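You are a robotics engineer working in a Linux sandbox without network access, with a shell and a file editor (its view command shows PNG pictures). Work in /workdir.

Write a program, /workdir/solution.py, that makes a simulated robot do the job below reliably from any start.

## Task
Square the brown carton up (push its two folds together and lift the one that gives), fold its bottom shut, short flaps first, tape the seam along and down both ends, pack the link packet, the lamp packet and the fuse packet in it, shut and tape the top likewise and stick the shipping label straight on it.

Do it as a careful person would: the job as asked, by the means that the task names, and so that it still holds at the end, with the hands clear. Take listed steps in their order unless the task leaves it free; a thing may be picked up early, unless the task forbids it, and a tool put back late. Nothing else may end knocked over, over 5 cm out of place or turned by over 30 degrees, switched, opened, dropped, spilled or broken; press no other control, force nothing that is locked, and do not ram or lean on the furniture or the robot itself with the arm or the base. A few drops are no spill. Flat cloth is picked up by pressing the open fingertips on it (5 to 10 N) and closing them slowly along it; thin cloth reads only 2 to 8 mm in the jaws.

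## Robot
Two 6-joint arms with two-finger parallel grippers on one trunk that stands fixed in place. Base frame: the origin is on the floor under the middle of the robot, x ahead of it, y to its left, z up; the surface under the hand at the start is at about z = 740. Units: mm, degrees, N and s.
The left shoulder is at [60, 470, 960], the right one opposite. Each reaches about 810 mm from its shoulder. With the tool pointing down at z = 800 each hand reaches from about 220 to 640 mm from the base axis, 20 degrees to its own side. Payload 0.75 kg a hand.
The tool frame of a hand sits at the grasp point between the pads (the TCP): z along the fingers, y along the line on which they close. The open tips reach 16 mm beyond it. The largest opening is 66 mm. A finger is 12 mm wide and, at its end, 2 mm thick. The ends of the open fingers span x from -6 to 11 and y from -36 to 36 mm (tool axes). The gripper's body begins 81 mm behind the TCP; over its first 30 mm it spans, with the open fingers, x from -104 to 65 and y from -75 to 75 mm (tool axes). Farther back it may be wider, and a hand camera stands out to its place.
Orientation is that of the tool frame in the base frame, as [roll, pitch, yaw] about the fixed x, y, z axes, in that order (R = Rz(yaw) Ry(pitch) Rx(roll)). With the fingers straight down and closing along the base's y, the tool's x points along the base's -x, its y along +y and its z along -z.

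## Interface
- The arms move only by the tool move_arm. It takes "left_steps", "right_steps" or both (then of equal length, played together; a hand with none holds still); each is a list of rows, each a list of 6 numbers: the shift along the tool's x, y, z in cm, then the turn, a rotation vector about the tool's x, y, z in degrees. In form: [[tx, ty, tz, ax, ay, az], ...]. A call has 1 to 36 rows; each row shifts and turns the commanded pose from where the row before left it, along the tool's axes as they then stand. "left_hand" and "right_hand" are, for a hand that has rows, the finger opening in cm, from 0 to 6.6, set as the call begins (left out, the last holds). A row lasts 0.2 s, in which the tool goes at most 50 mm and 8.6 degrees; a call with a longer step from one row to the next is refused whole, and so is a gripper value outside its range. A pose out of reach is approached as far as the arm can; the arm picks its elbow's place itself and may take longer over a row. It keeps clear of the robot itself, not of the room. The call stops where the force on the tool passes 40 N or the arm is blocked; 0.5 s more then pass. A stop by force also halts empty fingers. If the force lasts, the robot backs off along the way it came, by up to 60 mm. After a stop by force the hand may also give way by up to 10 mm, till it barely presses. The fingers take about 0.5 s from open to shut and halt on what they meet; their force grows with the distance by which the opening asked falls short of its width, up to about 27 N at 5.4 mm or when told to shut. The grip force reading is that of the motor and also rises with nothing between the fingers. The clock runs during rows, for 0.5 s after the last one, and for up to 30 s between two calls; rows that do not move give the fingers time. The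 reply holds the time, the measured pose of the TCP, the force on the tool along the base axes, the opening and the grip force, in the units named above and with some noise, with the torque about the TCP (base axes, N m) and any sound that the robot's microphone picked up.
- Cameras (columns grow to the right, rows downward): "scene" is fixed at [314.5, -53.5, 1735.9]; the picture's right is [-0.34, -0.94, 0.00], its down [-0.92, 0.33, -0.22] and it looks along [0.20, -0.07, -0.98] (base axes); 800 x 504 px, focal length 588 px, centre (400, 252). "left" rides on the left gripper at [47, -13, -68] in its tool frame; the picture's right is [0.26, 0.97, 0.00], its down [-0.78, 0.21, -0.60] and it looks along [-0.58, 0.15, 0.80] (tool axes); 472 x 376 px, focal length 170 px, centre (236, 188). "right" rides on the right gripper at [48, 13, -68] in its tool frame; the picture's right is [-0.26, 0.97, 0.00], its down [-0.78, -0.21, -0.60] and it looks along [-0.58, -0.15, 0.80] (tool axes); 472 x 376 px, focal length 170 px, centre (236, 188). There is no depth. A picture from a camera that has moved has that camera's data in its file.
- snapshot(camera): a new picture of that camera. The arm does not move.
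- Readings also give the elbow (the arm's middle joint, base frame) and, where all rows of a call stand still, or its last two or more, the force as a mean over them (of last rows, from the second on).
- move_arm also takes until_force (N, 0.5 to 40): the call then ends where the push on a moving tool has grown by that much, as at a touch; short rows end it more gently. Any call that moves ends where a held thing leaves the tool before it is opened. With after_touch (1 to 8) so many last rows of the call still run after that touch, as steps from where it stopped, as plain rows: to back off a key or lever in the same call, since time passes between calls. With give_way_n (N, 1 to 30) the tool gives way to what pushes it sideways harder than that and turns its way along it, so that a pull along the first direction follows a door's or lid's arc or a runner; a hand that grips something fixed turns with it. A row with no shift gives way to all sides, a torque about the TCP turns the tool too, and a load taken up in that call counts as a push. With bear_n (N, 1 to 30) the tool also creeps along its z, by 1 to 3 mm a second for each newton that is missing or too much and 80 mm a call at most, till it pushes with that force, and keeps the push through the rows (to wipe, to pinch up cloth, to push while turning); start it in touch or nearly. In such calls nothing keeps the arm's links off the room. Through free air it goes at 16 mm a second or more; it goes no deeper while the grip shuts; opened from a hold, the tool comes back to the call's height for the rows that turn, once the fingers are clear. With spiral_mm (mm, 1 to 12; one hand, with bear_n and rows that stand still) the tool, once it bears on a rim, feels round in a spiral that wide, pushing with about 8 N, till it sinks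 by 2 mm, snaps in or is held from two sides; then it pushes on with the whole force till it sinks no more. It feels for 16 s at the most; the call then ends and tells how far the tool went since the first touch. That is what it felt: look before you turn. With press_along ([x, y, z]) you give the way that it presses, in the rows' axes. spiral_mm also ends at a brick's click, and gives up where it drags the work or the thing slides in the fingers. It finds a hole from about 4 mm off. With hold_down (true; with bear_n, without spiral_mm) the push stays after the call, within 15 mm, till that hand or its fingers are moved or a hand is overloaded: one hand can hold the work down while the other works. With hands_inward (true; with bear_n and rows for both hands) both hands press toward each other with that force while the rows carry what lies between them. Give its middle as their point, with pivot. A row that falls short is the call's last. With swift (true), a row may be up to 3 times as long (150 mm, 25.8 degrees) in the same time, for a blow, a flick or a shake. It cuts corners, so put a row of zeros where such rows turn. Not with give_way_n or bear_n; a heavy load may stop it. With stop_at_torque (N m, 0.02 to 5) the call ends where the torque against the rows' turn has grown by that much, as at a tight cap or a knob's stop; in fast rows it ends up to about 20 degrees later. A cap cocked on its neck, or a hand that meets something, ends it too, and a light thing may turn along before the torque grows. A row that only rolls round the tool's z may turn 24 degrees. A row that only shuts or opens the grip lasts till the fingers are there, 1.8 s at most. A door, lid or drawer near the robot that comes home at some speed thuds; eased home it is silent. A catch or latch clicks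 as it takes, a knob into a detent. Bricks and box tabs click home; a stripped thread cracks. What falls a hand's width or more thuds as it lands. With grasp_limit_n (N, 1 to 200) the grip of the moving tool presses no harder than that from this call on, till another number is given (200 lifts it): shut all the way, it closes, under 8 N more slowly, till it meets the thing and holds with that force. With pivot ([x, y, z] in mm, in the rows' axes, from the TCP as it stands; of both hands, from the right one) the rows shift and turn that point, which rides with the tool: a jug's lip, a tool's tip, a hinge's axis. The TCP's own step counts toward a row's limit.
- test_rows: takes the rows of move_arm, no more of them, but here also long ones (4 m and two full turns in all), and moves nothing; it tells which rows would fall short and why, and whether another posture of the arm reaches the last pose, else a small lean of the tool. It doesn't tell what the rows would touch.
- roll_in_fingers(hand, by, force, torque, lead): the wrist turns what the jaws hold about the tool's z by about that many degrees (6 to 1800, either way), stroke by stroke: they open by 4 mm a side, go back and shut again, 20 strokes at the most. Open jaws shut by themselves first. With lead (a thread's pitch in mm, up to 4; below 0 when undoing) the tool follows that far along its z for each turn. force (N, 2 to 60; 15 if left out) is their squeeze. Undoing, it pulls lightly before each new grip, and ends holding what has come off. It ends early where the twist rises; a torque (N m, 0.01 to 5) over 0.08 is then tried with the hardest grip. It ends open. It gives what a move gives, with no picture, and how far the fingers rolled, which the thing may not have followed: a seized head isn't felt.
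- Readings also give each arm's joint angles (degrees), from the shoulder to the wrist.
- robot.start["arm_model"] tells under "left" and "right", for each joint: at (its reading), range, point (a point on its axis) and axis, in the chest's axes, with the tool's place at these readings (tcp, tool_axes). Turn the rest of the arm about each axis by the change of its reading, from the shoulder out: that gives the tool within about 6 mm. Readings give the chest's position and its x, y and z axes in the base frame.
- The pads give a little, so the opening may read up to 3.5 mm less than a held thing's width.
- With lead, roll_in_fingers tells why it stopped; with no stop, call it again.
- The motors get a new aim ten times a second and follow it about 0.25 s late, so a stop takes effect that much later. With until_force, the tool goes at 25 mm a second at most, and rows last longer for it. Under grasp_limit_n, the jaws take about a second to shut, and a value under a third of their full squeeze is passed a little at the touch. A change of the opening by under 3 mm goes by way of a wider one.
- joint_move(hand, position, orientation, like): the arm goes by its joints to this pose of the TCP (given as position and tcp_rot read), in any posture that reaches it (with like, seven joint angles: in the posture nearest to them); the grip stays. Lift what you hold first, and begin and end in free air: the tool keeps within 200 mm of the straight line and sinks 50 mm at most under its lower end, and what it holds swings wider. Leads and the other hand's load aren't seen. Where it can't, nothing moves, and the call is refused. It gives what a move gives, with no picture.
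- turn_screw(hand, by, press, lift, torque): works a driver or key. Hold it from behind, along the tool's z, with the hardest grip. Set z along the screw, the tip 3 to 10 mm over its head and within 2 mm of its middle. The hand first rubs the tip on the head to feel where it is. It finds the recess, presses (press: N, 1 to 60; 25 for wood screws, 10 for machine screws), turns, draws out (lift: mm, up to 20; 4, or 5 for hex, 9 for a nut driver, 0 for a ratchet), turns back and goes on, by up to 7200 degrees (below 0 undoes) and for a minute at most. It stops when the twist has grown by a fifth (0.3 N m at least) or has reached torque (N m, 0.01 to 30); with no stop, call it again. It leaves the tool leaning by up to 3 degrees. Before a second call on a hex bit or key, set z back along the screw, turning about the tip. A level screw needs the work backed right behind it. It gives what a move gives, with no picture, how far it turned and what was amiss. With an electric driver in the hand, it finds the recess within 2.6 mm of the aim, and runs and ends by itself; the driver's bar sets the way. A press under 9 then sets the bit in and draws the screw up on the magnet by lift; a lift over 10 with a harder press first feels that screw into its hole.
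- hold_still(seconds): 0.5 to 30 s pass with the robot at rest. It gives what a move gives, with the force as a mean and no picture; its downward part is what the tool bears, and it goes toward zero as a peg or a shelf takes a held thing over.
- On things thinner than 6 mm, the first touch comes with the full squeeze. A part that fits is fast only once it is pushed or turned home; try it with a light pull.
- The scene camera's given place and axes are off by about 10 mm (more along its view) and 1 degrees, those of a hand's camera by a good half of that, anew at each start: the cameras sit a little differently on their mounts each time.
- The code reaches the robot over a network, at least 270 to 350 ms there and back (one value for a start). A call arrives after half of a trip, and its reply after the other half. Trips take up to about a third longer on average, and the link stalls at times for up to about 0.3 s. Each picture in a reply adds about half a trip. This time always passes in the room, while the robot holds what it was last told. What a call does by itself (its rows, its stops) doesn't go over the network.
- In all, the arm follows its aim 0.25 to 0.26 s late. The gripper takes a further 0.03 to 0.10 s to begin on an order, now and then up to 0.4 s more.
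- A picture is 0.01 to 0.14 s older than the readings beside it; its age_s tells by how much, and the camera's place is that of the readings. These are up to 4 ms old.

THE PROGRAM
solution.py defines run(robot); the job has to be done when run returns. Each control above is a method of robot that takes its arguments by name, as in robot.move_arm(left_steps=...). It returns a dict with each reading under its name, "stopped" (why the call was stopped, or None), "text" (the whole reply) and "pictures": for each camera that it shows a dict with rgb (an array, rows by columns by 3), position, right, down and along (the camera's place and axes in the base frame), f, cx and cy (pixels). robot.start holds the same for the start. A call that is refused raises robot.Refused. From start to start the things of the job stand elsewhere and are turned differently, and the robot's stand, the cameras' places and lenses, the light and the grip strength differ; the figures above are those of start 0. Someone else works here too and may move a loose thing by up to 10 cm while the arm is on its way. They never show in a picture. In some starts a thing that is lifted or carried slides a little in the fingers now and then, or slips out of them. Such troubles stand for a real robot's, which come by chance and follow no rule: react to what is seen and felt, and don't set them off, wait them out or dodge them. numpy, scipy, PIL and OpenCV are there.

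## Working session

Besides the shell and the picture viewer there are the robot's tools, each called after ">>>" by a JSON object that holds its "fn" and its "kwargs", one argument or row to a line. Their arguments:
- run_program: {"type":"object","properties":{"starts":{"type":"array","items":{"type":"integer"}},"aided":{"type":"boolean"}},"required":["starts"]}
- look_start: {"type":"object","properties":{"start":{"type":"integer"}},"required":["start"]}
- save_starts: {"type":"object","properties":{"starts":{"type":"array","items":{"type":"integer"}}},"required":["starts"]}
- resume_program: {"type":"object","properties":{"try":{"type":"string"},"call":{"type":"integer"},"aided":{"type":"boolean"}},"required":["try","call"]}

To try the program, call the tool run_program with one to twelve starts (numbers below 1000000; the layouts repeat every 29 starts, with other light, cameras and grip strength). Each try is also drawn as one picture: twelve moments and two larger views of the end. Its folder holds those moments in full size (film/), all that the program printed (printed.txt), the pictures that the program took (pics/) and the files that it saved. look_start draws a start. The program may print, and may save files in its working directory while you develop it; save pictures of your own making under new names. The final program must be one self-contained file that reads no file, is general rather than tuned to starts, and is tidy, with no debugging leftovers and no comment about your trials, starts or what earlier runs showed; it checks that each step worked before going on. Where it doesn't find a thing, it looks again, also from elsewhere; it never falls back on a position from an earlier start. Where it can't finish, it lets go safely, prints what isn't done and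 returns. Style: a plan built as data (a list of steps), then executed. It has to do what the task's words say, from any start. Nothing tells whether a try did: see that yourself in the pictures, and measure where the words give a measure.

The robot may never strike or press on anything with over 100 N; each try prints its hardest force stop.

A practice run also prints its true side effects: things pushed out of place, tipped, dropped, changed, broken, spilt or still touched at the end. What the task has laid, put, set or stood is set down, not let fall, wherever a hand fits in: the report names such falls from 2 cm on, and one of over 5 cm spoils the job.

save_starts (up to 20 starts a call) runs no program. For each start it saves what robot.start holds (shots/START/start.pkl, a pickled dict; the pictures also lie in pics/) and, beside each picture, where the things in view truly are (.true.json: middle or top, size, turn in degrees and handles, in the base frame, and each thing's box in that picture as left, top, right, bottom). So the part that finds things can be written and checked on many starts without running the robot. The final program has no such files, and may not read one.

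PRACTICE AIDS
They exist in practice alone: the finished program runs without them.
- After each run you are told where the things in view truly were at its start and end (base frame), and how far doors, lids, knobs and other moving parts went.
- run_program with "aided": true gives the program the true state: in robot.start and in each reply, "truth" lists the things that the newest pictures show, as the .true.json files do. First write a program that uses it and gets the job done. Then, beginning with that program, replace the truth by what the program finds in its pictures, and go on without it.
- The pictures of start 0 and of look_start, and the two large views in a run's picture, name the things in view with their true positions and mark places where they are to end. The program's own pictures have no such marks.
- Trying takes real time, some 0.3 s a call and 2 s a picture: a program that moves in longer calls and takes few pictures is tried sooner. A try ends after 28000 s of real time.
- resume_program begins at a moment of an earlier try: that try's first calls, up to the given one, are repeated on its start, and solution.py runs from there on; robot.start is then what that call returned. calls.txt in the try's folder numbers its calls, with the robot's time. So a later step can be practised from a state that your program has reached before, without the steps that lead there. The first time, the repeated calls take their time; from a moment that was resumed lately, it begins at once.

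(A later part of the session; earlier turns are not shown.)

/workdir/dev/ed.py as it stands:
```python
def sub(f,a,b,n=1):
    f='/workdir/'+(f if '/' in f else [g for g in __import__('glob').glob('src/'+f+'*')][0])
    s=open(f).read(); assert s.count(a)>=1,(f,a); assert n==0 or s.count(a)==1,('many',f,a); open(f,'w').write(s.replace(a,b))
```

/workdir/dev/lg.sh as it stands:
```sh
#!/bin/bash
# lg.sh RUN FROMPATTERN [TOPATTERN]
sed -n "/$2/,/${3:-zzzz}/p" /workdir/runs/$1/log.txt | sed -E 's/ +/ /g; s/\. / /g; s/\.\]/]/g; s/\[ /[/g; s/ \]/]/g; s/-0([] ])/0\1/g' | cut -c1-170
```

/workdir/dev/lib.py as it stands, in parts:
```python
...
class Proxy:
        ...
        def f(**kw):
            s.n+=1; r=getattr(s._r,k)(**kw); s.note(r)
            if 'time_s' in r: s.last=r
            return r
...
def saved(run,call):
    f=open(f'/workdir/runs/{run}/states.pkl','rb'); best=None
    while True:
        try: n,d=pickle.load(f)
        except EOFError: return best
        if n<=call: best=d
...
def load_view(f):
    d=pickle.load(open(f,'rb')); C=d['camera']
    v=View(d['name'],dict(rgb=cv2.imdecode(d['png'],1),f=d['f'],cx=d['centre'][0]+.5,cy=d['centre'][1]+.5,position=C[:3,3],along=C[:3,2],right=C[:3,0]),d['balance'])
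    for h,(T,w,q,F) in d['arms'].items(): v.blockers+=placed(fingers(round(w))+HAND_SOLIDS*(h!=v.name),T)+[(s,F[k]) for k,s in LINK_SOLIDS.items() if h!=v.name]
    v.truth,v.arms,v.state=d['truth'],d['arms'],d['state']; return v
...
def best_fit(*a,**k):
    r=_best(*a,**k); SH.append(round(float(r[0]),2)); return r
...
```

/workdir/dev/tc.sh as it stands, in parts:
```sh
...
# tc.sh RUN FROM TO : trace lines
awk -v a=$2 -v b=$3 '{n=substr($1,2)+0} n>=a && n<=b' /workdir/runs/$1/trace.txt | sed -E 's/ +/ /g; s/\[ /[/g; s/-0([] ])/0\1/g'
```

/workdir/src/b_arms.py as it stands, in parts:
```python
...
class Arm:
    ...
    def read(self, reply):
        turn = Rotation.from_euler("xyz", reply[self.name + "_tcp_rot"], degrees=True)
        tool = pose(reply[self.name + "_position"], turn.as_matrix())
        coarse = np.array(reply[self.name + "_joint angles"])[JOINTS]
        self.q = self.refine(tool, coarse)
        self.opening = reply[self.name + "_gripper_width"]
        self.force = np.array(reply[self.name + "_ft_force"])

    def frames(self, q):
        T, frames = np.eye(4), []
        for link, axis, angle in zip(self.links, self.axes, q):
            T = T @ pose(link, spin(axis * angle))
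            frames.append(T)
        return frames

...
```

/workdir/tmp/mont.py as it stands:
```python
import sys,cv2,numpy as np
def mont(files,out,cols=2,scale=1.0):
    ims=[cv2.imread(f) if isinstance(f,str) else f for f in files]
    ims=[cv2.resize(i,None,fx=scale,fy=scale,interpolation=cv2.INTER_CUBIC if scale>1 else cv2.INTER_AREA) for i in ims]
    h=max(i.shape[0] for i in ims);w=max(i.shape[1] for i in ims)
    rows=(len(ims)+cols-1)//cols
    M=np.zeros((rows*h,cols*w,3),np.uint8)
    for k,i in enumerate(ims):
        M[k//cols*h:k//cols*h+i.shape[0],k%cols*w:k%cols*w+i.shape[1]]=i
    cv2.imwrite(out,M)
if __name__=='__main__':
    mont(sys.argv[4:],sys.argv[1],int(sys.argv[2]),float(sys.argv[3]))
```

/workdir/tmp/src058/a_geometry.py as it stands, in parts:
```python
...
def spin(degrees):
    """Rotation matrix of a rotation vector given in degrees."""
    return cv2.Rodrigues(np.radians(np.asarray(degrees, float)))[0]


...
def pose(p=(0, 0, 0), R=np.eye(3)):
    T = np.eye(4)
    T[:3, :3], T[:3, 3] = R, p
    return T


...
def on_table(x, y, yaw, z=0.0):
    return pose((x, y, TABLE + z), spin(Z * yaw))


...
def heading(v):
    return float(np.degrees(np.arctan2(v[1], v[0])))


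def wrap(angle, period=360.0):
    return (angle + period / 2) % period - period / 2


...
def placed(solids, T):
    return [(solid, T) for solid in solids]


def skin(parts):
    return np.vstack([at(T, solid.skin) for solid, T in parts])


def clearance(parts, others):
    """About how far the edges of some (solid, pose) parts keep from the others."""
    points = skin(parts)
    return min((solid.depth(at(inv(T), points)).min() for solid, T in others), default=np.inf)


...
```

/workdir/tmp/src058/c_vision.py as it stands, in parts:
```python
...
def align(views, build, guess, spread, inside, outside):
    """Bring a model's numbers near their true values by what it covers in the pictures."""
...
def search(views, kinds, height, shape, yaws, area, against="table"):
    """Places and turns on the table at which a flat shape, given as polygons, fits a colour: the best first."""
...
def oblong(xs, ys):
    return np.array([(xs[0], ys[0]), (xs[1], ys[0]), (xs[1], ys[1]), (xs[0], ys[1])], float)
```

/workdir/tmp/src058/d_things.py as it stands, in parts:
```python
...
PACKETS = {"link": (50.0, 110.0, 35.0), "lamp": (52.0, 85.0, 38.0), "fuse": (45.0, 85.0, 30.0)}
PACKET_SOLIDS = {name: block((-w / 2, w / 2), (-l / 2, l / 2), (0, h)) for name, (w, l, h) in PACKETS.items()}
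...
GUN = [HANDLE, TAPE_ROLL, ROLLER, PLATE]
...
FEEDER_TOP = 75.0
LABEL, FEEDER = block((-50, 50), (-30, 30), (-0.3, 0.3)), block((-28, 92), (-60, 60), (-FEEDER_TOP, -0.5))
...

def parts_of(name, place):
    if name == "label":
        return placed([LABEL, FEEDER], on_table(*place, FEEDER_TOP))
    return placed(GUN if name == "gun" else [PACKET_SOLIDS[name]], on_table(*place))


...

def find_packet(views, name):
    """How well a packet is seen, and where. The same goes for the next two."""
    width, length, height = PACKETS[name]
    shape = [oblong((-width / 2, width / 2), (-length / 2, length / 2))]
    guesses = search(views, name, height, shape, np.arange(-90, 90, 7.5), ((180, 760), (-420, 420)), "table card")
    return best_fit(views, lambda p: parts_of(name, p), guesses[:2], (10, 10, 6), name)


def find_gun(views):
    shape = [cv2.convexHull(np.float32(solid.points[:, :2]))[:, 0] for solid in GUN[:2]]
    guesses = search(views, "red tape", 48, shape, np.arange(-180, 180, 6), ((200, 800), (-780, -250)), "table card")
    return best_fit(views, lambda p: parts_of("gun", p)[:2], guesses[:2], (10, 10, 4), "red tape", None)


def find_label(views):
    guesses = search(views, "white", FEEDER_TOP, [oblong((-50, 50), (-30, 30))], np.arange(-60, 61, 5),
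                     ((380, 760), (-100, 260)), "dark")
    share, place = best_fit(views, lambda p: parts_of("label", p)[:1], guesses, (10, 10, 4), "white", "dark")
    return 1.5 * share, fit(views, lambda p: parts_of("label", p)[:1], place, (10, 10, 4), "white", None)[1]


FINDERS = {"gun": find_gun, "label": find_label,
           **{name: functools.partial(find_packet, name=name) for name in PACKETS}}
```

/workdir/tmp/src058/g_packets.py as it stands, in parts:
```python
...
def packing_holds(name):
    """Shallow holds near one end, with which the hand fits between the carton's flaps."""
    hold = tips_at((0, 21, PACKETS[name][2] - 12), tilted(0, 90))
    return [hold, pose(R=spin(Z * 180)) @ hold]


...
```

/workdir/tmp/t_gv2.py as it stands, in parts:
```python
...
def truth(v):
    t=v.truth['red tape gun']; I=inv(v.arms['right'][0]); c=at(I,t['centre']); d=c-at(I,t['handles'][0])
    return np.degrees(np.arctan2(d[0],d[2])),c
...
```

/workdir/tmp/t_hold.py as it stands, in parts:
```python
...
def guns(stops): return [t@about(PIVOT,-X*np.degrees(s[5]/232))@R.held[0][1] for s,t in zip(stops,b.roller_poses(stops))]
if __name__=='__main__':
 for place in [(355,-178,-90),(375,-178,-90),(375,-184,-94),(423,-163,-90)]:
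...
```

View /workdir/tmp/m.png

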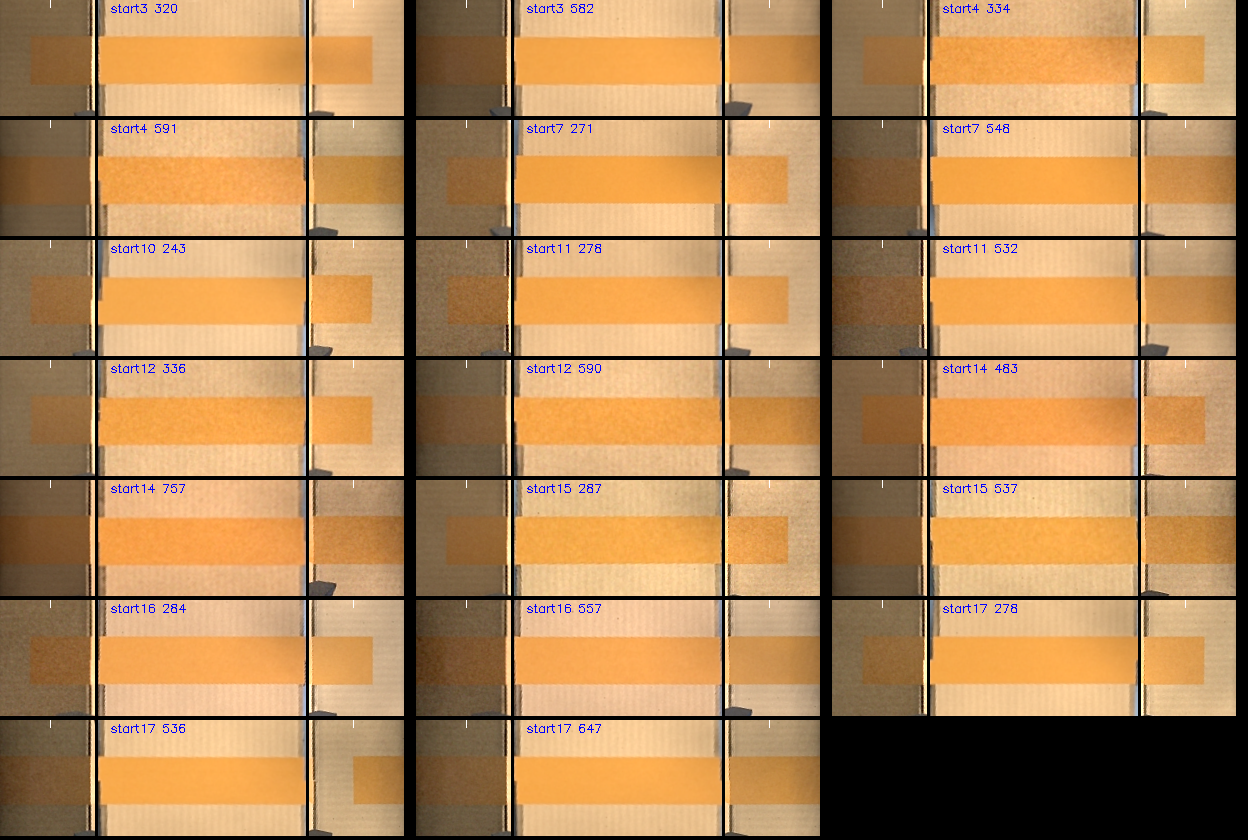

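```bash
cd /workdir; cat src/h_carton.py
```

```text
# ---------------------------------------------------------------- squaring and turning the carton

# What the carton sweeps as it is squared, and where the left hand lies meanwhile, from the flat carton's middle.
SQUARING_ROOM = Solid([(x, y, z) for x, z in ((-170, 0), (170, 0), (170, 150), (-230, 150), (-288, 76))
                       for y in (-120, 120)])
LEFT_LANE = Solid([(x, side * y, z) for x, y in ((-170, 50), (-240, 80), (-295, 80), (-335, 36))
                   for side in (1, -1) for z in (0, 100)])


def stop(x, tilt, up=0.0):
    """The left hand with its fingertips on the table, in the frame of the left fold."""
    return tips_at((x, 0, 10 * np.sin(np.radians(tilt)) + up), tilted(tilt, 0), TOE)


def clamp(middle, out, roll, tilt, up):
    """Both hands' poses with the open fingertips against the carton's two end walls."""
    frame = middle @ pose(Y * up, spin(X * roll))
    return {name: frame @ tips_at(X * side * (LONG / 2 + CARD + out), tilted(tilt, 90 + 90 * side), TOE)
            for name, side in zip(HANDS, (-1, 1))}


class Squaring(Bench):
    """Bringing the flat carton into shape, and turning it over."""

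    @property
    def left_fold(self):
        """On the table under the left fold of the lying carton: x toward the right fold."""
        return carton_model(self.carton)[1][0][1] @ pose(-CARD * Z)

    def choose_stations(self):
        """Where the carton is worked on: clear of feeder and gun, and near the robot, where both arms reach."""
        others = self.things("carton", *PACKETS)

        def cost(place):
            T = on_table(*place)
            parts = [(SQUARING_ROOM, T), (LEFT_LANE, T)] + open_hand(T @ tips_at((190, 0, 5), tilted(30, 180, 90)), 15)
            room = min(clearance(parts, others), clearance(others, parts), at(inv(self.table), T[:3, 3])[0] - 40)
            return 20 * max(0, 18 - room) + abs(place[0] - 365) + abs(place[1] - min(-160, left_edge - 436)) / 2

        (edge, left_edge), feeder = self.table[:2, 3], skin(parts_of("label", self.places["label"]))[:, 0].min()
        taping = np.clip(edge + 92, 368, max(425, edge + 80))
        self.stations = {
            "flat": np.array(min(itertools.product(range(300, 420, 5), range(-195, -100, 5), [-90.0]), key=cost)),
            "turning": np.array([max(np.clip(feeder - 92, 355, 392), edge + 95), -165, -90.0]),
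            "taping": np.array([taping, np.interp(taping, (380, 425), (-178, -162)), -90.0]),
            "packing": np.array([min(max(355, edge + 60), feeder - 92), -5, -90.0])}

    def sliding_ways(self):
        """Fingertip poses that slide the flat carton to its place or, if the left hand is too far, nearer to that."""
        def way(place, spot, R):
            frames = [on_table(*between) for between in np.linspace(self.carton[PLACE], place, 9)]
            return [tips_at(at(T, spot), R, HEEL) for T in [shifted(frames[0], 40 * Z)] + frames]

        for spot, tilt, toward in itertools.product(((-70, 0, 12), (-70, -80, 12), (-70, 80, 12)), (25, 38, 50), (-80, -45)):
            left = way(self.stations["flat"], spot, tilted(tilt, toward))
            if self.left.entry(left) is not None and min(
                    clearance(open_hand(tool), self.things("carton") + [(BEAM, pose(8 * X))]) for tool in left) > 8:
                return {"left": left, "right": way(self.stations["flat"], (150, 0, 12), tilted(12, 60))}
        return {"right": way(self.carton[PLACE] + 70 * unit((self.stations["flat"] - self.carton[PLACE]) * (1, 1, 0)),
                             (60, 0, 12), tilted(8, 0))}

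    def lay_straight(self):
        """Slide the flat carton to the place for squaring."""
        for _ in range(7):
            self.park()
            self.locate(*HANDS, skew=0)
            if abs((self.carton[PLACE] - self.stations["flat"]) / (10, 12, 5)).max() < 1:
                return
            ways = self.sliding_ways()
            self.reach(**ways, **{name + "_hand": 0 for name in ways})
            if self.locate(skew=0) > 15:
                continue
            self.move(**{name: way[1] for name, way in ways.items()}, speed=60)
            self.move(push={name: -14 * Z for name in ways})
            self.move(**{name: way[2:] for name, way in ways.items()}, speed=70, rest=2, push={
                name: 5.5 * unit(np.diff(np.array(way)[1:, :3, 3], axis=0)) - 14 * Z for name, way in ways.items()})
            self.carton[PLACE] = self.stations["flat"]
            self.withdraw(*ways)
        raise Trouble("the flat carton does not come to lie straight")

    def brace(self, tilt, right, opening):
        """Set the left fingertips on the table against the left fold, and bring the right hand to its first pose.

        right gives that hand's poses in the frame of the fold, which is returned.
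        """
        self.reach(left=self.left_fold @ [stop(-25, tilt, 60), stop(0, tilt), stop(0, 55)],
                   right=self.left_fold @ right, left_hand=6.6, right_hand=6.6)
        if self.locate(*HANDS, skew=0.1) > 15:
            raise Trouble("the carton has moved")
        self.move(left=self.left_fold @ stop(-16, tilt, 8), right=self.left_fold @ right[1],
                  right_hand=opening / 10, speed=70)
        self.settle(*HANDS)
        return self.left_fold

    def push_folds(self):
        """Push the two folds together and lift the right one as it gives, till the walls lean the other way.

        Each hand rests on the table so that its pushing edge is as high as the hinge of its fold.
        """
        opening = (16.0, 17.5, 14.5)[self.squeezes % 3]
        edge = TIP + Y * (opening / 2 + 0.6)

        def right(skew, out=0.0, up=0.0):
            return tips_at(LONG * X + spin(-Y * skew) @ X * WIDE + (out, 0, CARD + up), tilted(30, 180, 90), edge)

        def squeeze(force, slope, down=8.0):
            along = fold[:3, :3] @ spin(-Y * slope) @ X
            return {"left": min(force, 19) * along * (1, 1, 0) - down * Z, "right": -force * along}

        def span():
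            return np.linalg.norm(at(self.left.now, TOE) - at(self.right.now, edge))

        self.squeezes += 1
        fold = self.brace(23, [right(0, 20, 60), right(0, 12, 14), right(FLAT_SKEW), right(118)], opening)
        self.move(left=fold @ stop(-8, 23), right=fold @ right(FLAT_SKEW, 8),
                  push={name: -3 * Z for name in HANDS}, speed=30, rest=3)
        if self.right.force[2] > 11:
            self.make_up("right")
        self.move(left=fold @ stop(2, 23), right=fold @ right(FLAT_SKEW, -2), push=squeeze(13, 14, 3), speed=15, rest=2)
        flat = span()
        self.move(right=[fold @ pose(R=spin(-Y * a)) @ right(FLAT_SKEW) for a in (5, 10)],
                  push=squeeze(13, 11), speed=50, rest=1)
        for force in range(16, 35, 3):
            if span() < flat - 5:
                break
            if force > 31:
                self.move(push=squeeze(8, 11))
                self.move(right=fold @ right(FLAT_SKEW), speed=50)
                raise Trouble("the folds do not give")
            self.move(push=squeeze(force, 11), rest=1)
        skews = np.linspace(36, 118, 8)
        self.move(left=[fold @ stop(0, np.interp(a, (20, 95), (28, 55))) for a in skews],
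                  right=[fold @ right(a, 0, -1) for a in skews], speed=50, rest=2,
                  push=by_hand([squeeze(np.interp(a, (36, 75), (11, 5)), 0.4 * a) for a in skews]))
        self.move(right=[fold @ right(a) for a in (105, 92, 80)], push=squeeze(0, 0, 0), speed=60)
        self.move(left=fold @ [stop(-20, 55, 8), stop(-70, 45, 100)], right=fold @ [right(70, 25, 10), right(70, 70, 50)])
        self.carton = np.r_[at(fold, (112, 0, 0))[:2], self.carton[2], 0, 80, np.zeros(8)]

    def overbend(self):
        """Take the upper right edge between two fingers well beyond square and back, so that the creases yield."""
        def top(skew, up=0.0):
            corner = LONG * X + spin(-Y * skew) @ X * WIDE + Z * (2 * CARD + up)
            return tips_at(corner - 24 * X, tilted(np.interp(skew, (100, 145), (25, 5)), 180, 90), TIP + 22 * Y)

        def bend(angles):
            angles = np.linspace(*angles, int(abs(angles[1] - angles[0]) / 9) + 2)
            self.move(right=[fold @ top(a) for a in angles], speed=70, rest=2,
                      push={"right": [-np.interp(a, (70, 110), (3, 8)) * Z for a in angles]})

        start, halfway, skew = self.carton[SKEW], 116, 141
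        fold = self.brace(55, [top(start, 50), top(start, 25), top(90), top(skew)], 44)
        self.move(left=fold @ stop(-5, 55, 6), right=fold @ top(start, 8), speed=40)
        self.move(left=fold @ stop(-5, 55), right=fold @ top(start), push={"left": -8 * Z, "right": -3 * Z}, speed=40)
        bend((start, halfway))
        self.move(left=fold @ [stop(-15, 55, 8), stop(-150, 55, 120)], push={"left": 0 * Z})
        bend((halfway, skew))
        self.wait(1.5)
        self.move(right=[fold @ top(a) for a in np.linspace(skew, 90, 6)] + [fold @ top(90, 50)], speed=70,
                  push={"right": [-force * Z for force in (6, 5, 4, 3, 1, 0, 0)]})
        self.move(right=fold @ tips_at((320, 0, 200), tilted(20, 180, 90)), right_hand=6.6)
        self.carton[:2], self.carton[SKEW] = at(fold, (100, 0, 0))[:2], 90

    def square(self):
        self.locate(*HANDS, skew=15)
        if self.carton[SKEW] == FLAT_SKEW:
            self.lay_straight()
            self.push_folds()
            self.locate(*HANDS, skew=15)
        if self.carton[SKEW] == FLAT_SKEW:
            raise Trouble("the carton has stayed flat")
        for _ in range(4):
            if self.carton[SKEW] > 87:
                break
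            self.overbend()
            self.locate(*HANDS, skew=15)
        if abs(self.carton[SKEW] - 90) > 7:
            raise Trouble(f"the carton's corners stand at {self.carton[SKEW]:.0f} degrees")

    def carry(self, place, roll, first=0.0, tilt=40.0, up=10.0, force=10.0):
        """Clamp the carton between both hands, turn it to a roll about its length and set it down at a place.

        The hands begin rolled by about first, lean by tilt and hold it by up toward its top.
        """
        def way():
            states = np.linspace(self.carton, np.r_[place, roll, self.carton[SKEW:]], 7)
            middles = [shifted(carton_model(state)[0], 14 * Z) for state in states]
            return [self.middle] + middles + [shifted(middles[-1], -14 * Z)]

        def hands(middle, out=0.0, height=0.0):
            return clamp(shifted(middle, height * Z), out, first - before, tilt, up)

        before = self.carton[ROLL]
        for first in first + np.array([0, 10, 20, -10, 30]):
            ways = by_hand([hands(shifted(middle, 12 * X)) for middle in way()])
            if all(self.arms[name].entry(ways[name]) is not None for name in HANDS):
                break
        self.reach(**by_hand([hands(self.middle, 35, 70)] + [hands(middle) for middle in way()]),
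                   left_hand=6.6, right_hand=6.6)
        if self.locate(*HANDS) > 20:
            raise Trouble("the carton has moved")
        middles = way()
        self.move(**hands(middles[0], 15))
        self.settle(*HANDS)
        self.move(**hands(middles[0]), speed=40)
        squeezes = [{"left": force * middle[:3, 0], "right": -force * middle[:3, 0]} for middle in middles]
        self.move(push=squeezes[0], rest=1)
        self.move(**by_hand([hands(middle) for middle in middles]), push=by_hand(squeezes), speed=55, turn=15, rest=1)
        self.carton[:4] = *place, roll
        self.move(push={name: 0 * Z for name in HANDS})
        self.move(**by_hand([hands(middles[-1], 30), hands(middles[-1], 40, 70)]), speed=80)
        self.locate(*HANDS, skew=3, flaps=3, rolls={before} - {roll})

    def stand(self, station, roll):
        """Have the carton stand at a station: bottom up with a roll of -90, upright with 90."""
        place, turning = self.stations[station], self.stations["turning"]
        turns = {(0, -90): (place, -90, 45), (-90, 90): (turning, 0, -55), (0, 90): (turning, 90, -65)}
        self.locate(*HANDS, flaps=12, rolls={0, self.carton[ROLL] or roll} - {self.carton[ROLL]})
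        for _ in range(6):
            if self.carton[ROLL] != roll:
                self.carry(*turns[self.carton[ROLL], roll], tilt=72, up=6 * (self.carton[ROLL] == 0 < roll), force=6)
            elif abs((self.carton[PLACE] - place) / (9, 12, 4)).max() > 1:
                self.carry(place, roll)
            else:
                return
        raise Trouble("the carton does not come to stand where it should")
```

```bash
cd /workdir; bash dev/lg.sh 059_start14 "STEP 2" "STEP 3" | sed -E 's/ err .*//' | grep -E "loc|Try" | sed -E 's/loc //' | tr '\n' ';' | cut -c1-1500; echo; python - <<'E'
import sys; sys.path.insert(0,'/workdir/dev')
from lib import *
for s in (14,12,4): d=saved(f'059_start{s}',100); print(s,d['stations'],d['table'][:2,3])
E
grep -E "lay_straight" runs/059_start14/trace.txt | head -12 | sed -E 's/ +/ /g; s/\[ /[/g'
```

```text
[88] square:164 [473 -257 -90 0 2] 0.99;[91] lay_straight:66 [473 -257 -90 0 2] 1.0;[93] lay_straight:71 [473 -257 -90 0 2] 1.0;[102] lay_straight:66 [422 -207 -92 0 2] 0.99;[104] lay_straight:71 [423 -207 -92 0 2] 0.99;[114] lay_straight:66 [426 -185 -113 0 2] 0.99;[116] lay_straight:71 [426 -185 -113 0 2] 0.99;[126] lay_straight:66 [425 -182 -114 0 2] 0.91;[128] lay_straight:71 [426 -182 -114 0 2] 0.99;[138] lay_straight:66 [426 -180 -114 0 2] 0.9;[140] lay_straight:71 [426 -181 -114 0 2] 0.99;[150] lay_straight:66 [426 -179 -114 0 2] 0.93;[152] lay_straight:71 [426 -179 -114 0 2] 0.99;[162] lay_straight:66 [426 -179 -114 0 2] 0.92;[164] lay_straight:71 [426 -179 -114 0 2] 0.99;Trying to square the carton up: the flat carton does not come to lie straight.;[179] square:164 [426 -179 -114 0 2] 0.95;[182] lay_straight:66 [426 -179 -114 0 2] 0.94;[184] lay_straight:71 [427 -179 -114 0 2] 0.99;[194] lay_straight:66 [426 -179 -114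 0 2] 0.91;[196] lay_straight:71 [427 -179 -114 0 2] 0.98;[206] lay_straight:66 [426 -178 -114 0 2] 0.91;[208] lay_straight:71 [427 -178 -114 0 2] 0.99;[218] lay_straight:66 [426 -178 -114 0 2] 0.91;[220] lay_straight:71 [427 -178 -114 0 2] 0.99;[230] lay_straight:66 [427 -178 -115 0 2] 0.9;[232] lay_straight:71 [427 -179 -115 0 2] 0.99;[242] lay_straight:66 [426 -178 -113 0 2] 0.91;[244] lay_straight:71 [426 -178 -113 0 2] 0.99;[254] lay_straight:66 [426 -178 -114 0 2] 0.91;[256] lay_straight:71 [427 -178 -114 0 2] 0.99;Trying to square the carton up: t

14 {'flat': array([ 365., -160.,  -90.]), 'turning': array([ 392.6, -165. ,  -90. ]), 'taping': array([ 389.6, -174.6,  -90. ]), 'packing': array([357.6,  -5. , -90. ])} [297.6 278. ]
12 {'flat': array([ 325., -165.,  -90.]), 'turning': array([ 373.7, -165. ,  -90. ]), 'taping': array([ 368., -178.,  -90.]), 'packing': array([355.,  -5., -90.])} [194.8 272.3]
4 {'flat': array([ 365., -160.,  -90.]), 'turning': array([ 392., -165.,  -90.]), 'taping': array([ 383.5, -176.8,  -90. ]), 'packing': array([355.,  -5., -90.])} [291.5 277.7]
[94] lay_straight:73 r [479 -318 753] e[1 -0 2] F[-0 -0 6] w0 
[95] lay_straight:74 r [479 -318 753] e[1 -0 1] F[-1 -0 16] w0 
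[96] lay_straight:75 r [425 -267 753] e[-1 3 1] F[5 -2 8] w0 
[105] lay_straight:73 l [425 -140 756] e[-0 0 1] F[-5 7 5] w0 r [420 -351 752] e[0 1 -0] F[2 -0 2] w0 
[106] lay_straight:74 l [426 -140 756] e[0 1 1] F[3 -3 12] w0 r [420 -352 751] e[0 1 -1] F[4 2 12] w0 
[107] lay_straight:75 l [355 -98 756] e[-11 -4 1] F[4 -5 7] w0 r [367 -307 751] e[-1 -2 -1] F[4 -4 8] w0 
[117] lay_straight:73 l [453 -123 757] e[-1 1 2] F[-6 8 4] w0 r [370 -318 752] e[1 1 -0] F[2 1 2] w0 
[118] lay_straight:74 l [453 -123 756] e[-1 1 1] F[-2 1 13] w0 r [370 -318 751] e[0 0 -1] F[4 1 11] w0 
[119] lay_straight:75 l [346 -102 756] e[-20 -8 1] F[4 -5 7] w0 r [366 -306 750] e[-2 -0 -2] F[-3 -6 8] w0 
[129] lay_straight:73 l [455 -122 757] e[0 1 2] F[-7 8 4] w0 r [367 -315 753] e[-0 -0 1] F[0 0 3] w0 
[130] lay_straight:74 l [455 -121 756] e[1 1 0] F[5 -3 13] w0 r [367 -315 751] e[-0 -0 -1] F[-0 -1 13] w0 
[131] lay_straight:75 l [344 -103 756] e[-22 -9 1] F[3 -2 8] w0 r [367 -307 750] e[-1 -2 -2] F[-2 -7 9] w0 
```

```bash
cd /workdir; for d in runs/059_* runs/058_start{18,29,34} runs/055_start{1,2,8,9}; do echo -n "${d#runs/}: "; grep "lay_straight:6[0-9]" $d/log.txt | sed -E 's/.*:6[0-9] \[ *([-0-9]+)\. +([-0-9]+)\. +([-0-9]+).*/\1,\2,\3/' | uniq | tail -7| tr '\n' ' '; echo; done; grep -E "lay_straight:75" runs/059_start14/trace.txt | tail -4 | sed -E 's/ +/ /g; s/\[ /[/g'; for s in 12 4; do grep -E "push_folds" runs/059_start$s/trace.txt | sed -E 's/ +/ /g; s/\[ /[/g; s/push_folds//; s/-0([] ])/0\1/g; s/ w[0-9]+//g' | awk '$2!~/:130/ || NR%2' ; done
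```

```text
059_start10: 374,-239,-114 360,-159,-86 
059_start11: 554,-313,-84 503,-266,-86 450,-221,-89 360,-159,-88 
059_start12: 386,-279,-61 351,-217,-59 332,-164,-92 334,-159,-92 332,-170,-93 
059_start13: 
059_start14: 427,-178,-115 426,-178,-113 426,-178,-114 427,-177,-115 434,-176,-118 393,-152,-100 363,-165,-88 
059_start15: 409,-278,-75 385,-212,-73 368,-165,-91 
059_start16: 414,-246,-65 379,-182,-63 376,-157,-93 362,-162,-88 
059_start17: 435,-295,-80 401,-229,-80 402,-184,-104 364,-158,-89 
059_start3: 533,-242,-103 473,-215,-108 390,-181,-86 399,-184,-90 
059_start34: 
059_start4: 408,-291,-82 389,-223,-81 369,-158,-91 356,-187,-87 369,-157,-91 367,-164,-91 
059_start7: 503,-238,-137 444,-205,-140 360,-164,-87 
058_start18: 450,-171,-82 359,-162,-87 
058_start29: 497,-234,-73 440,-197,-77 364,-160,-89 
058_start34: 440,-269,-59 385,-233,-61 386,-225,-120 343,-206,-102 310,-194,-89 
055_start1: 385,-198,-85 368,-158,-90 
055_start2: 371,-248,-94 373,-169,-92 
055_start8: 472,-259,-90 432,-214,-97 398,-172,-100 367,-159,-90 
055_start9: 478,-216,-20 348,-164,-89 350,-168,-90 
[279] lay_straight:75 l [341 -104 756] e[-25 -10 1] F[2 -4 8] w0 r [367 -305 750] e[-0 0 -2] F[-2 -5 7] w0 
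[291] lay_straight:75 l [338 -103 754] e[-28 -9 -1] F[2 -2 8] w0 r [367 -303 750] e[-1 2 -2] F[-3 -4 7] w0 
[303] lay_straight:75 l [359 -94 755] e[-9 -2 -1] F[6 -3 7] w0 r [370 -300 753] e[2 5 1] F[-1 -2 6] w0 
[315] lay_straight:75 l [354 -98 753] e[-11 -4 0] F[7 -5 9] w0 r [371 -308 753] e[3 -3 1] F[4 4 6] w0 
[132] :115 l [340 20 742] e[0 3 1] F[-5 7 6] r [321 -353 745] e[-4 -3 0] F[-7 -6 16] 
[134] :119 l [340 11 742] e[1 3 1] F[-5 21 7] r [325 -342 747] e[0 -2 2] F[-3 -14 2] 
[135] :121 l [340 10 742] e[1 3 1] F[-2 15 9] r [325 -337 807] e[0 -1 2] F[-2 -12 -2] 
[137] :130 l [340 10 742] e[1 3 1] F[-3 23 7] r [325 -336 807] e[0 -1 2] F[-2 -18 2] 
[139] :130 l [340 10 742] e[1 3 1] F[1 20 10] r [324 -336 807] e[-1 0 3] F[-1 -23 3] 
[141] :130 l [340 10 742] e[1 3 1] F[2 19 11] r [324 -336 807] e[0 0 3] F[1 -28 5] 
[142] :127 l [340 10 742] e[1 3 1] F[-2 10 11] r [326 -337 807] e[1 -1 2] F[2 -6 1] 
[143] :128 r [324 -342 747] e[-1 0 2] F[1 -7 4] 
[162] :115 l [342 26 742] e[1 3 1] F[-2 7 5] r [328 -347 745] e[0 -2 1] F[-7 -6 15] 
[164] :119 l [332 8 742] e[-8 -5 1] F[-4 13 2] r [326 -328 748] e[-2 7 3] F[-6 -8 2] 
[165] :121 l [332 7 742] e[-8 -6 1] F[2 6 6] r [325 -323 807] e[-3 8 3] F[-1 -6 -4] 
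[166] :130 l [332 7 742] e[-8 -6 1] F[3 10 4] r [325 -323 808] e[-3 8 3] F[0 -10 0] 
[168] :130 l [332 7 742] e[-8 -6 1] F[1 12 3] r [325 -322 808] e[-3 9 4] F[-1 -17 1] 
[170] :130 l [332 7 742] e[-8 -6 1] F[1 10 7] r [325 -322 808] e[-3 9 4] F[-1 -21 4] 
[172] :127 l [332 7 742] e[-8 -6 1] F[0 3 10] r [326 -322 808] e[-2 9 4] F[1 -2 1] 
[173] :128 r [326 -329 747] e[-2 8 3] F[2 -2 3] 
[192] :115 l [341 15 742] e[1 3 1] F[-2 4 3] r [325 -356 745] e[1 -1 0] F[-2 -3 8] 
[193] :119 l [335 3 742] e[-5 1 1] F[-5 21 8] r [324 -349 745] e[0 -4 0] F[-5 -17 4] 
[194] :121 l [335 3 742] e[-5 1 1] F[-4 16 6] r [323 -336 807] e[-1 5 2] F[-2 -9 -3] 
[195] :132 l [336 3 744] e[-4 1 0] F[0 3 8] r [329 -139 861] e[-4 3 -1] F[-4 -4 2] 
[196] :135 l [337 2 744] e[-3 1 0] F[-2 2 0] r [330 -230 879] e[0 1 1] F[6 2 -2] 
[197] :136 l [341 73 840] e[-2 1 -2] F[2 -4 -4] r [326 -323 922] e[1 2 0] F[0 0 -5] 
[120] :115 l [374 26 742] e[3 3 1] F[-4 6 3] r [364 -346 746] e[-2 -2 1] F[-8 -2 8] 
[121] :119 l [375 18 742] e[4 5 1] F[-2 17 5] r [369 -336 746] e[2 -2 2] F[-1 -14 2] 
[122] :121 l [342 -6 742] e[-30 -19 1] F[-4 4 2] r [359 -311 806] e[-8 20 1] F[-1 0 -4] 
[123] :132 l [355 5 744] e[-16 -8 0] F[-5 2 9] r [364 -125 863] e[-5 6 1] F[-3 -3 1] 
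[124] :135 l [372 13 745] e[1 0 2] F[1 0 -1] r [368 -221 877] e[0 0 0] F[6 5 -2] 
[125] :136 l [371 85 841] e[-1 1 -2] F[4 -3 -5] r [368 -315 924] e[1 0 3] F[0 0 -5] 
[159] :115 l [375 26 742] e[2 2 1] F[-4 4 5] r [367 -345 747] e[3 -1 2] F[-3 -3 7] 
[160] :119 l [370 11 742] e[-3 -3 1] F[-3 14 4] r [364 -325 747] e[-1 9 3] F[-1 -8 3] 
[161] :121 l [369 10 742] e[-4 -4 1] F[5 5 7] r [363 -321 805] e[-2 9 0] F[-1 -8 -2] 
[163] :130 l [369 10 742] e[-4 -4 1] F[1 14 2] r [363 -321 806] e[-2 10 1] F[1 -12 0] 
[165] :130 l [369 10 742] e[-4 -4 1] F[3 11 7] r [363 -320 806] e[-2 10 1] F[3 -16 2] 
[167] :130 l [369 10 742] e[-3 -4 1] F[3 12 8] r [362 -320 806] e[-2 11 2] F[-2 -23 2] 
[168] :127 l [369 11 742] e[-4 -3 1] F[3 2 11] r [362 -319 806] e[-3 11 1] F[1 -1 -2] 
[169] :128 r [361 -326 747] e[-3 10 3] F[-1 -3 9] 
[189] :115 l [372 20 742] e[2 3 1] F[-3 4 4] r [360 -351 746] e[-3 -1 1] F[-6 -3 11] 
[190] :119 l [374 11 742] e[4 4 1] F[-1 16 7] r [364 -343 746] e[1 -3 1] F[-5 -16 4] 
[191] :121 l [375 11 742] e[4 4 1] F[2 10 8] r [361 -330 805] e[-1 6 0] F[1 -8 -2] 
[192] :132 l [369 7 744] e[-1 1 0] F[1 2 6] r [364 -134 861] e[-3 2 -1] F[-3 -5 0] 
[193] :135 l [370 7 745] e[0 0 2] F[0 1 2] r [365 -226 879] e[0 1 1] F[6 3 -1] 
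[194] :136 l [371 78 839] e[-1 1 -4] F[4 -5 -5] r [362 -320 922] e[-1 0 1] F[0 1 -5] 
```

```bash
cd /workdir; cat > tmp/t_pf.py <<'E'
import glob,re,sys
import numpy as np
for d in sorted(sum([glob.glob(f'/workdir/runs/{r}_*') for r in sys.argv[1:]],[])):
    L=[l for l in open(d+'/trace.txt')]; out=[]; cur=None
    for l in L:
        if 'push_folds' in l or 'make_up' in l and cur:
            if cur is None: cur=[]; out.append(cur)
            cur.append(l)
        else: cur=None
    s=''
    for c in out:
        mk=any('make_up' in l for l in c); c=[l for l in c if 'make_up' not in l]
        N=[[float(x) for x in re.findall(r'-?\d+',l.split(' ',2)[2])] for l in c]
        sp=lambda n: np.linalg.norm(np.subtract(n[:3],n[10:13]))
        ok=any(len(n)==20 and n[12]>850 for n in N)
        s+=f" | w{N[1][19]:.0f} Fz{N[0][18]:.0f}{'m' if mk else ''} z{N[0][12]:.0f},{N[1][12]:.0f} sp{sp(N[1]):.0f},{sp(N[2]):.0f} n{len(c)-6+(not ok)} {'ok' if ok else 'NO'}"
    if s: print(d[14:].replace('start',''),s)
E
python tmp/t_pf.py 055 058 059; grep -l "stayed flat" runs/05[589]_*/log.txt
```

```text
055_1  | w12 Fz9 z746,745 sp354,346 n0 ok
055_2  | w14 Fz9 z745,745 sp352,346 n0 ok
055_5  | w12 Fz8 z746,746 sp354,348 n0 ok
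055_8  | w13 Fz2 z746,746 sp354,345 n0 ok
055_9  | w13 Fz0 z746,746 sp353,354 n4 NO | w14 Fz15 z745,745 sp354,345 n0 ok
058_10  | w14 Fz4 z746,745 sp352,344 n0 ok
058_11  | w13 Fz7 z746,745 sp355,348 n0 ok
058_12  | w14 Fz10 z745,745 sp352,353 n2 ok
runs/059_start4/log.txtTraceback (most recent call last):
  File "/workdir/tmp/t_pf.py", line 16, in <module>
    s+=f" | w{N[1][19]:.0f} Fz{N[0][18]:.0f}{'m' if mk else ''} z{N[0][12]:.0f},{N[1][12]:.0f} sp{sp(N[1]):.0f},{sp(N[2]):.0f} n{len(c)-6+(not ok)} {'ok' if ok else 'NO'}"
              ~^^^
IndexError: list index out of range
```

```bash
cd /workdir; sed -i 's/        sp=lambda n/        if len(N)<4: continue\n        sp=lambda n/' tmp/t_pf.py; python tmp/t_pf.py 058 059 | tail -n +4
```

```text
058_15  | w16 Fz11 z746,746 sp354,346 n0 ok
058_16  | w14 Fz7 z746,746 sp354,346 n0 ok
058_17  | w14 Fz7 z745,745 sp353,354 n6 ok
058_18  | w14 Fz11 z746,746 sp353,346 n0 ok
058_29  | w14 Fz6 z746,746 sp355,356 n2 ok
058_3  | w14 Fz9 z745,745 sp353,354 n3 ok
058_34  | w13 Fz13 z746,745 sp352,345 n0 ok
058_4  | w14 Fz11 z746,745 sp355,347 n0 ok
058_7  | w14 Fz9 z746,746 sp353,354 n2 ok
059_10  | w14 Fz8 z745,745 sp352,354 n3 ok
059_11  | w14 Fz5 z746,746 sp355,348 n0 ok
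059_12  | w14 Fz16m z745,747 sp353,353 n6 NO | w19 Fz15m z745,748 sp336,336 n6 NO | w13 Fz8 z745,745 sp352,345 n0 ok
059_14  | w14 Fz9 z746,745 sp355,348 n0 ok
059_15  | w14 Fz9 z746,746 sp353,354 n4 ok
059_16  | w13 Fz3 z746,746 sp353,354 n3 ok
059_17  | w14 Fz5 z745,745 sp354,354 n3 ok
059_3  | w14 Fz5 z745,745 sp353,346 n0 ok
059_4  | w14 Fz8 z746,746 sp354,312 n0 ok | w20 Fz7 z747,747 sp336,337 n6 NO | w12 Fz11 z746,746 sp354,347 n0 ok
059_7  | w14 Fz14m z746,746 sp353,354 n2 ok
```

```bash
cd /workdir; cat > tmp/t_ls.py <<'E'
import sys; sys.path.insert(0,'/workdir/dev')
from lib import *
for d in sorted(glob.glob('/workdir/runs/05[89]_*')):
    r=d.split('/')[-1]; L=[l for l in open(d+'/trace.txt') if re.search(r'lay_straight:7[0-9] l',l)][2::3][:2]
    if not L: continue
    S={}; f=open(d+'/states.pkl','rb')
    try:
        while True: n,x=pickle.load(f); S[n]=x
    except EOFError: pass
    g=lambda n:S[max(k for k in S if k<=n)]
    o=''
    for l in L:
        n=int(l[1:l.index(']')]); a,b,c=g(n-1),g(n),g(n+8); A,C=on_table(*a['carton'][:3]),on_table(*c['carton'][:3])
        p=at(a['arms']['left'].now,TIP); q=at(b['arms']['left'].now,TIP); m=at(C@inv(A),p); T=a['arms']['left'].now
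        o+=f" | t{np.degrees(np.arccos(-T[2,2])):.0f} h{heading(T[:,2]):.0f} y{at(inv(A),p)[1]:.0f} dir{heading(q-p):.0f} go{np.linalg.norm(q-p):.0f} slip{np.linalg.norm((q-m)[:2]):.0f}"
    print(r[1:].replace('_start',':'),o)
E
python tmp/t_ls.py
```

```text
58:10  | t25 h-80 y-79 dir139 go74 slip4
58:11  | t38 h-80 y-79 dir146 go111 slip3
58:12  | t38 h-80 y-3 dir72 go74 slip8
58:15  | t38 h-80 y-2 dir82 go54 slip5
58:16  | t25 h-80 y-3 dir48 go53 slip8 | t25 h-80 y-0 dir-161 go25 slip2
58:17  | t50 h-80 y-1 dir105 go77 slip67 | t38 h-45 y5 dir153 go75 slip1
58:18  | t38 h-80 y0 dir173 go85 slip1
58:29  | t38 h-45 y2 dir147 go74 slip1
58:3  | t38 h-80 y-79 dir175 go112 slip3
58:34  | t50 h-80 y-4 dir137 go72 slip126 | t38 h-80 y1 dir-78 go40 slip49
58:4  | t39 h-81 y-3 dir92 go68 slip3
59:10  | t25 h-80 y-79 dir139 go74 slip4
59:11  | t38 h-80 y-80 dir146 go110 slip2
59:12  | t38 h-80 y-3 dir73 go74 slip8
59:14  | t50 h-80 y1 dir149 go82 slip101 | t50 h-80 y1 dir169 go109 slip109
59:15  | t38 h-80 y-1 dir83 go55 slip6
59:16  | t25 h-80 y-3 dir47 go55 slip10 | t25 h-80 y-1 dir-163 go21 slip1
59:17  | t50 h-80 y-1 dir102 go78 slip54 | t38 h-80 y1 dir153 go61 slip1
59:3  | t38 h-79 y-75 dir176 go112 slip1 | t38 h-80 y3 dir-18 go15 slip2
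59:4  | t38 h-80 y-3 dir95 go69 slip4 | t25 h-80 y-2 dir58 go36 slip2
59:7  | t38 h-82 y-187 dir168 go1 slip158
```

```bash
cd /workdir; cat src/a_geometry.py | sed -n '/^def on_table/,/^def [a-z]*(/p;/^def clearance/,$p'; python - <<'E'
import sys; sys.path.insert(0,'/workdir/dev')
from lib import *
for n in (157,160,162,165):
    d=saved('059_start13',n); a=d['arms']['left']
    print(n,'told',a.told[:3,3],'now',a.now[:3,3],'read',a.frames(a.q)[-1][:3,3],'x',a.now[:3,0],'z',a.now[:3,2],'q',a.q, [round(clearance([p],[(BEAM,np.eye(4))])) for p in placed(HAND_SOLIDS,a.told)])
print(a.offset,a.base[:3,3])
E
```

```text
def on_table(x, y, yaw, z=0.0):
    return pose((x, y, TABLE + z), spin(Z * yaw))


def shifted(T, by):
def clearance(parts, others):
    """About how far the edges of some (solid, pose) parts keep from the others."""
    points = skin(parts)
    return min((solid.depth(at(inv(T), points)).min() for solid, T in others), default=np.inf)


def cast(parts, eye, rays):
    """Distance to the nearest of the parts along each ray; infinite where none is met."""
    return np.min([solid.hit(at(inv(T), eye), rays @ T[:3, :3]) for solid, T in parts], 0)


157 told [226.5 216.7 842. ] now [233.3 214.2 840.3] read [224.  216.5 838.2] x [ 0.1  0.8 -0.6] z [-0.1 -0.6 -0.8] q [  35.5    4.1  145.1   69.4   36.5 -129.6] [25, 57, 102, 57]
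160 told [225.9 229.5 802.8] now [234.1 222.2 820.8] read [224.7 223.7 819.6] x [ 0.1  0.8 -0.6] z [-0.1 -0.6 -0.8] q [  34.1    7.7  146.5   75.5   35.3 -138.3] [4, 47, 63, 56]
162 told [231.1 236.4 788.6] now [239.1 228.3 809.1] read [229.6 229.1 808.5] x [ 0.1  0.8 -0.6] z [-0.1 -0.6 -0.8] q [  32.2   10.5  146.9   79.5   35.3 -144.3] [4, 49, 49, 60]
165 told [233.3 237.1 760.5] now [238.3 228.7 806.5] read [228.9 229.4 806. ] x [ 0.1  0.8 -0.6] z [-0.1 -0.6 -0.8] q [  32.2   11.1  146.9   80.2   35.3 -145.3] [4, 49, 37, 62]
[-0.5 -0.1 -0.5  2.3 -1.4  3.2] [-8.2 -5.   2.4]
```

```bash
cd /workdir; cat > tmp/t_sl.py <<'E'
import sys; sys.path.insert(0,'/workdir/dev')
from lib import *
for d in sorted(glob.glob('/workdir/runs/05[589]_*')):
    o=''; name=None
    for l in open(d+'/log.txt'):
        if l.startswith('DO pack'): name=l.split()[2]
        if re.search(r'loc pack:15[4-9]',l):
            n=int(l[1:l.index(']')]); f=glob.glob(f'{d}/v{n:03d}_*.pkl')
            x=pickle.load(open(f[0],'rb')); t=x['truth'].get(name+' packet')
            if not t: continue
            T=x['arms']['left'][0]; e=at(packing_holds(name)[0]@inv(T),t['centre'])-Z*PACKETS[name][2]/2
            o+=f" {e[2]:.0f}/{t['tilt']}"
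    g=[re.search(r'roller \[ *\S+ +\S+ +([\d.]+)',l)[1][:3] for l in open(d+'/log.txt') if '] gun lay_tape' in l]
    if o: print(d[14:].replace('_start',':'),o,'|',*g)
E
python tmp/t_sl.py
```

```text
055:2  -1/16 2/16 1/15 |
055:8  1/16 3/16 2/16 |
055:9  2/16 3/16 2/16 |
058:10  1/16 0/16 -0/16 |
058:16  1/16 2/16 0/16 |
058:17  -1/16 -0/16 -1/16 |
058:18  3/16 2/16 3/17 |
058:29  -1/16 2/17 2/16 |
058:4  1/17 -3/21 0/16 |
059:10  1/16 |
059:11  3/16 3/19 4/16 |
059:12  1/16 3/16 1/16 |
059:14  2/16 5/16 3/16 |
059:15  2/16 1/16 2/16 |
059:16  2/16 1/16 1/16 |
059:17  1/16 0/16 2/16 |
059:3  -1/16 3/16 -1/16 |
059:4  1/15 -1/16 -1/16 |
059:7  1/16 -0/16 -0/16 |
```

```bash
cd /workdir; cp -r src tmp/src059; cat > tmp/e1.py <<'E'
import sys; sys.path.insert(0,'dev')
from ed import sub
sub('d','''def parts_of(name, place):
    if name == "label":
        return placed([LABEL, FEEDER], on_table(*place, FEEDER_TOP))
    return placed(GUN if name == "gun" else [PACKET_SOLIDS[name]], on_table(*place))
''','''def resting(name, place):
    """A packet's pose. Its place may go on with how high it rests and its turns about its width and length."""
    x, y, yaw, lift, pitch, roll = np.r_[place, 0, 0, 0][:6]
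    T = pose(R=spin(X * pitch) @ spin(Y * roll)) @ pose(-Z * PACKETS[name][2] / 2)
    return on_table(x, y, yaw, max(lift, 0) - at(T, PACKET_SOLIDS[name].points)[:, 2].min()) @ T


def parts_of(name, place):
    if name in PACKETS:
        return [(PACKET_SOLIDS[name], resting(name, place))]
    return placed(GUN, on_table(*place)) if name == "gun" else placed([LABEL, FEEDER], on_table(*place, FEEDER_TOP))
''')
s=open('src/d_things.py').read(); a=s.index('def find_packet'); b=s.index('def find_gun')
s=s[:a]+'''def find_packet(views, name):
    """How well a packet is seen, and where: flat on the table or, failing that, tumbled or on top of something."""
    def guesses(*turns):
        width, length, height = np.ptp(skin(build((0, 0, 0, 0, *turns))), axis=0)
        shape = [oblong((-width / 2, width / 2), (-length / 2, length / 2))]
        return search(views, name, height, shape, np.arange(-90, 90, 7.5), ((180, 760), (-420, 420)), "table card")[:2]

    def aligned(places, spread):
        places = [align(views, build, place, 2 * np.array(spread), name, "table card") for place in places]
        return best_fit(views, build, places, spread, name, None)

    build = functools.partial(parts_of, name)
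    share, place = best_fit(views, build, guesses(0, 0), (10, 10, 6), name, None)
    if share < 0.8:
        share, place = aligned([place + turn * Z for turn in (0, 45, 90, 135)], (8, 8, 6))
    if share < 0.7:
        tumbled = [np.r_[guess + turn * Z, 0, turns] for turns in ((0, 0), (0, 90), (90, 0))
                   for guess in guesses(*turns)[:1] for turn in (0, 60, 120)]
        odd = aligned(tumbled, (8, 8, 6, 8, 5, 5))
        if odd[0] > max(share + 0.15, 0.55):
            return odd
    return share, fit(views, build, place, (3, 3, 2), name, reaches=(3,))[1]


'''+s[b:]
open('src/d_things.py','w').write(s)
E
python tmp/e1.py; cat > tmp/t_fp.py <<'E'
import sys; sys.path.insert(0,'/workdir/dev')
from lib import *
from multiprocessing import Pool
def views_at(d,n):
    V=[]
    for k in range(n,n-3,-1):
        f=glob.glob(f'{d}/v{k:03d}_*.pkl')
        if not f: break
        V.insert(0,load_view(f[0]))
        if V[0].name=='scene': break
    return V
def one(a):
    d,n,name=a; V=views_at(d,n); t=[v.truth[name+' packet'] for v in V if name+' packet' in v.truth]
    if not t: return
    t=t[0]; t0=time.process_time(); s,p=find_packet(V,name); e=p[:3]-np.r_[t['centre'][:2],t['yaw']]; e[2]=wrap(e[2],180)
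    return d,n,name,s,e,p,time.process_time()-t0,t['centre'][2]
if __name__=='__main__':
    J=[]
    for d in sorted(sum([glob.glob(f'/workdir/runs/{r}*') for r in sys.argv[1:]],[])):
        for l in open(d+'/log.txt'):
            if '] find' in l: J+=[(d,int(l[1:l.index(']')]),m) for m in PACKETS if m in l]
    R=[r for r in Pool(os.cpu_count()).map(one,J) if r]
    for d in sorted({r[0] for r in R}):
        r=[x for x in R if x[0]==d]; m=np.median([x[4] for x in r],0); S=np.array([x[3] for x in r])
        print(d[14:],len(r),'share',np.percentile(S*100,[0,10,50]).round(),'t',round(max(x[6] for x in r),1),*[f'| {x[1]} {x[2]} {x[3]:.2f} {(x[4]-m).round()} {x[5][3:].round()}' for x in r if abs(x[4]-m).max()>3.5 or len(x[5])>3 or x[3]<.5])
E
nproc; time python tmp/t_fp.py 059
```

```text
2
059_start10 21 share [70. 70. 93.] t 0.6
059_start11 27 share [77. 78. 99.] t 0.3
059_start12 31 share [73. 78. 91.] t 0.3
059_start13 27 share [74. 82. 92.] t 0.8 | 90 lamp 1.00 [0. 1. 0.] [ -0. -23.   1.] | 114 lamp 1.00 [ 0. -0. -0.] [  2. -23.  -0.]
059_start14 27 share [75. 83. 92.] t 0.3
059_start15 31 share [83. 88. 98.] t 0.2
059_start16 29 share [76. 81. 90.] t 0.4
059_start17 27 share [78. 87. 94.] t 0.3
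059_start3 35 share [75. 83. 93.] t 0.3
059_start34 26 share [43. 87. 94.] t 0.9 | 117 link 0.95 [1. 1. 0.] [25. -2. -2.] | 117 fuse 0.43 [ 1.  1. -0.] []
059_start4 27 share [82. 87. 96.] t 0.2
059_start7 30 share [77. 80. 91.] t 0.3
real	0m57.277s
user	1m47.181s
sys	0m2.634s
```

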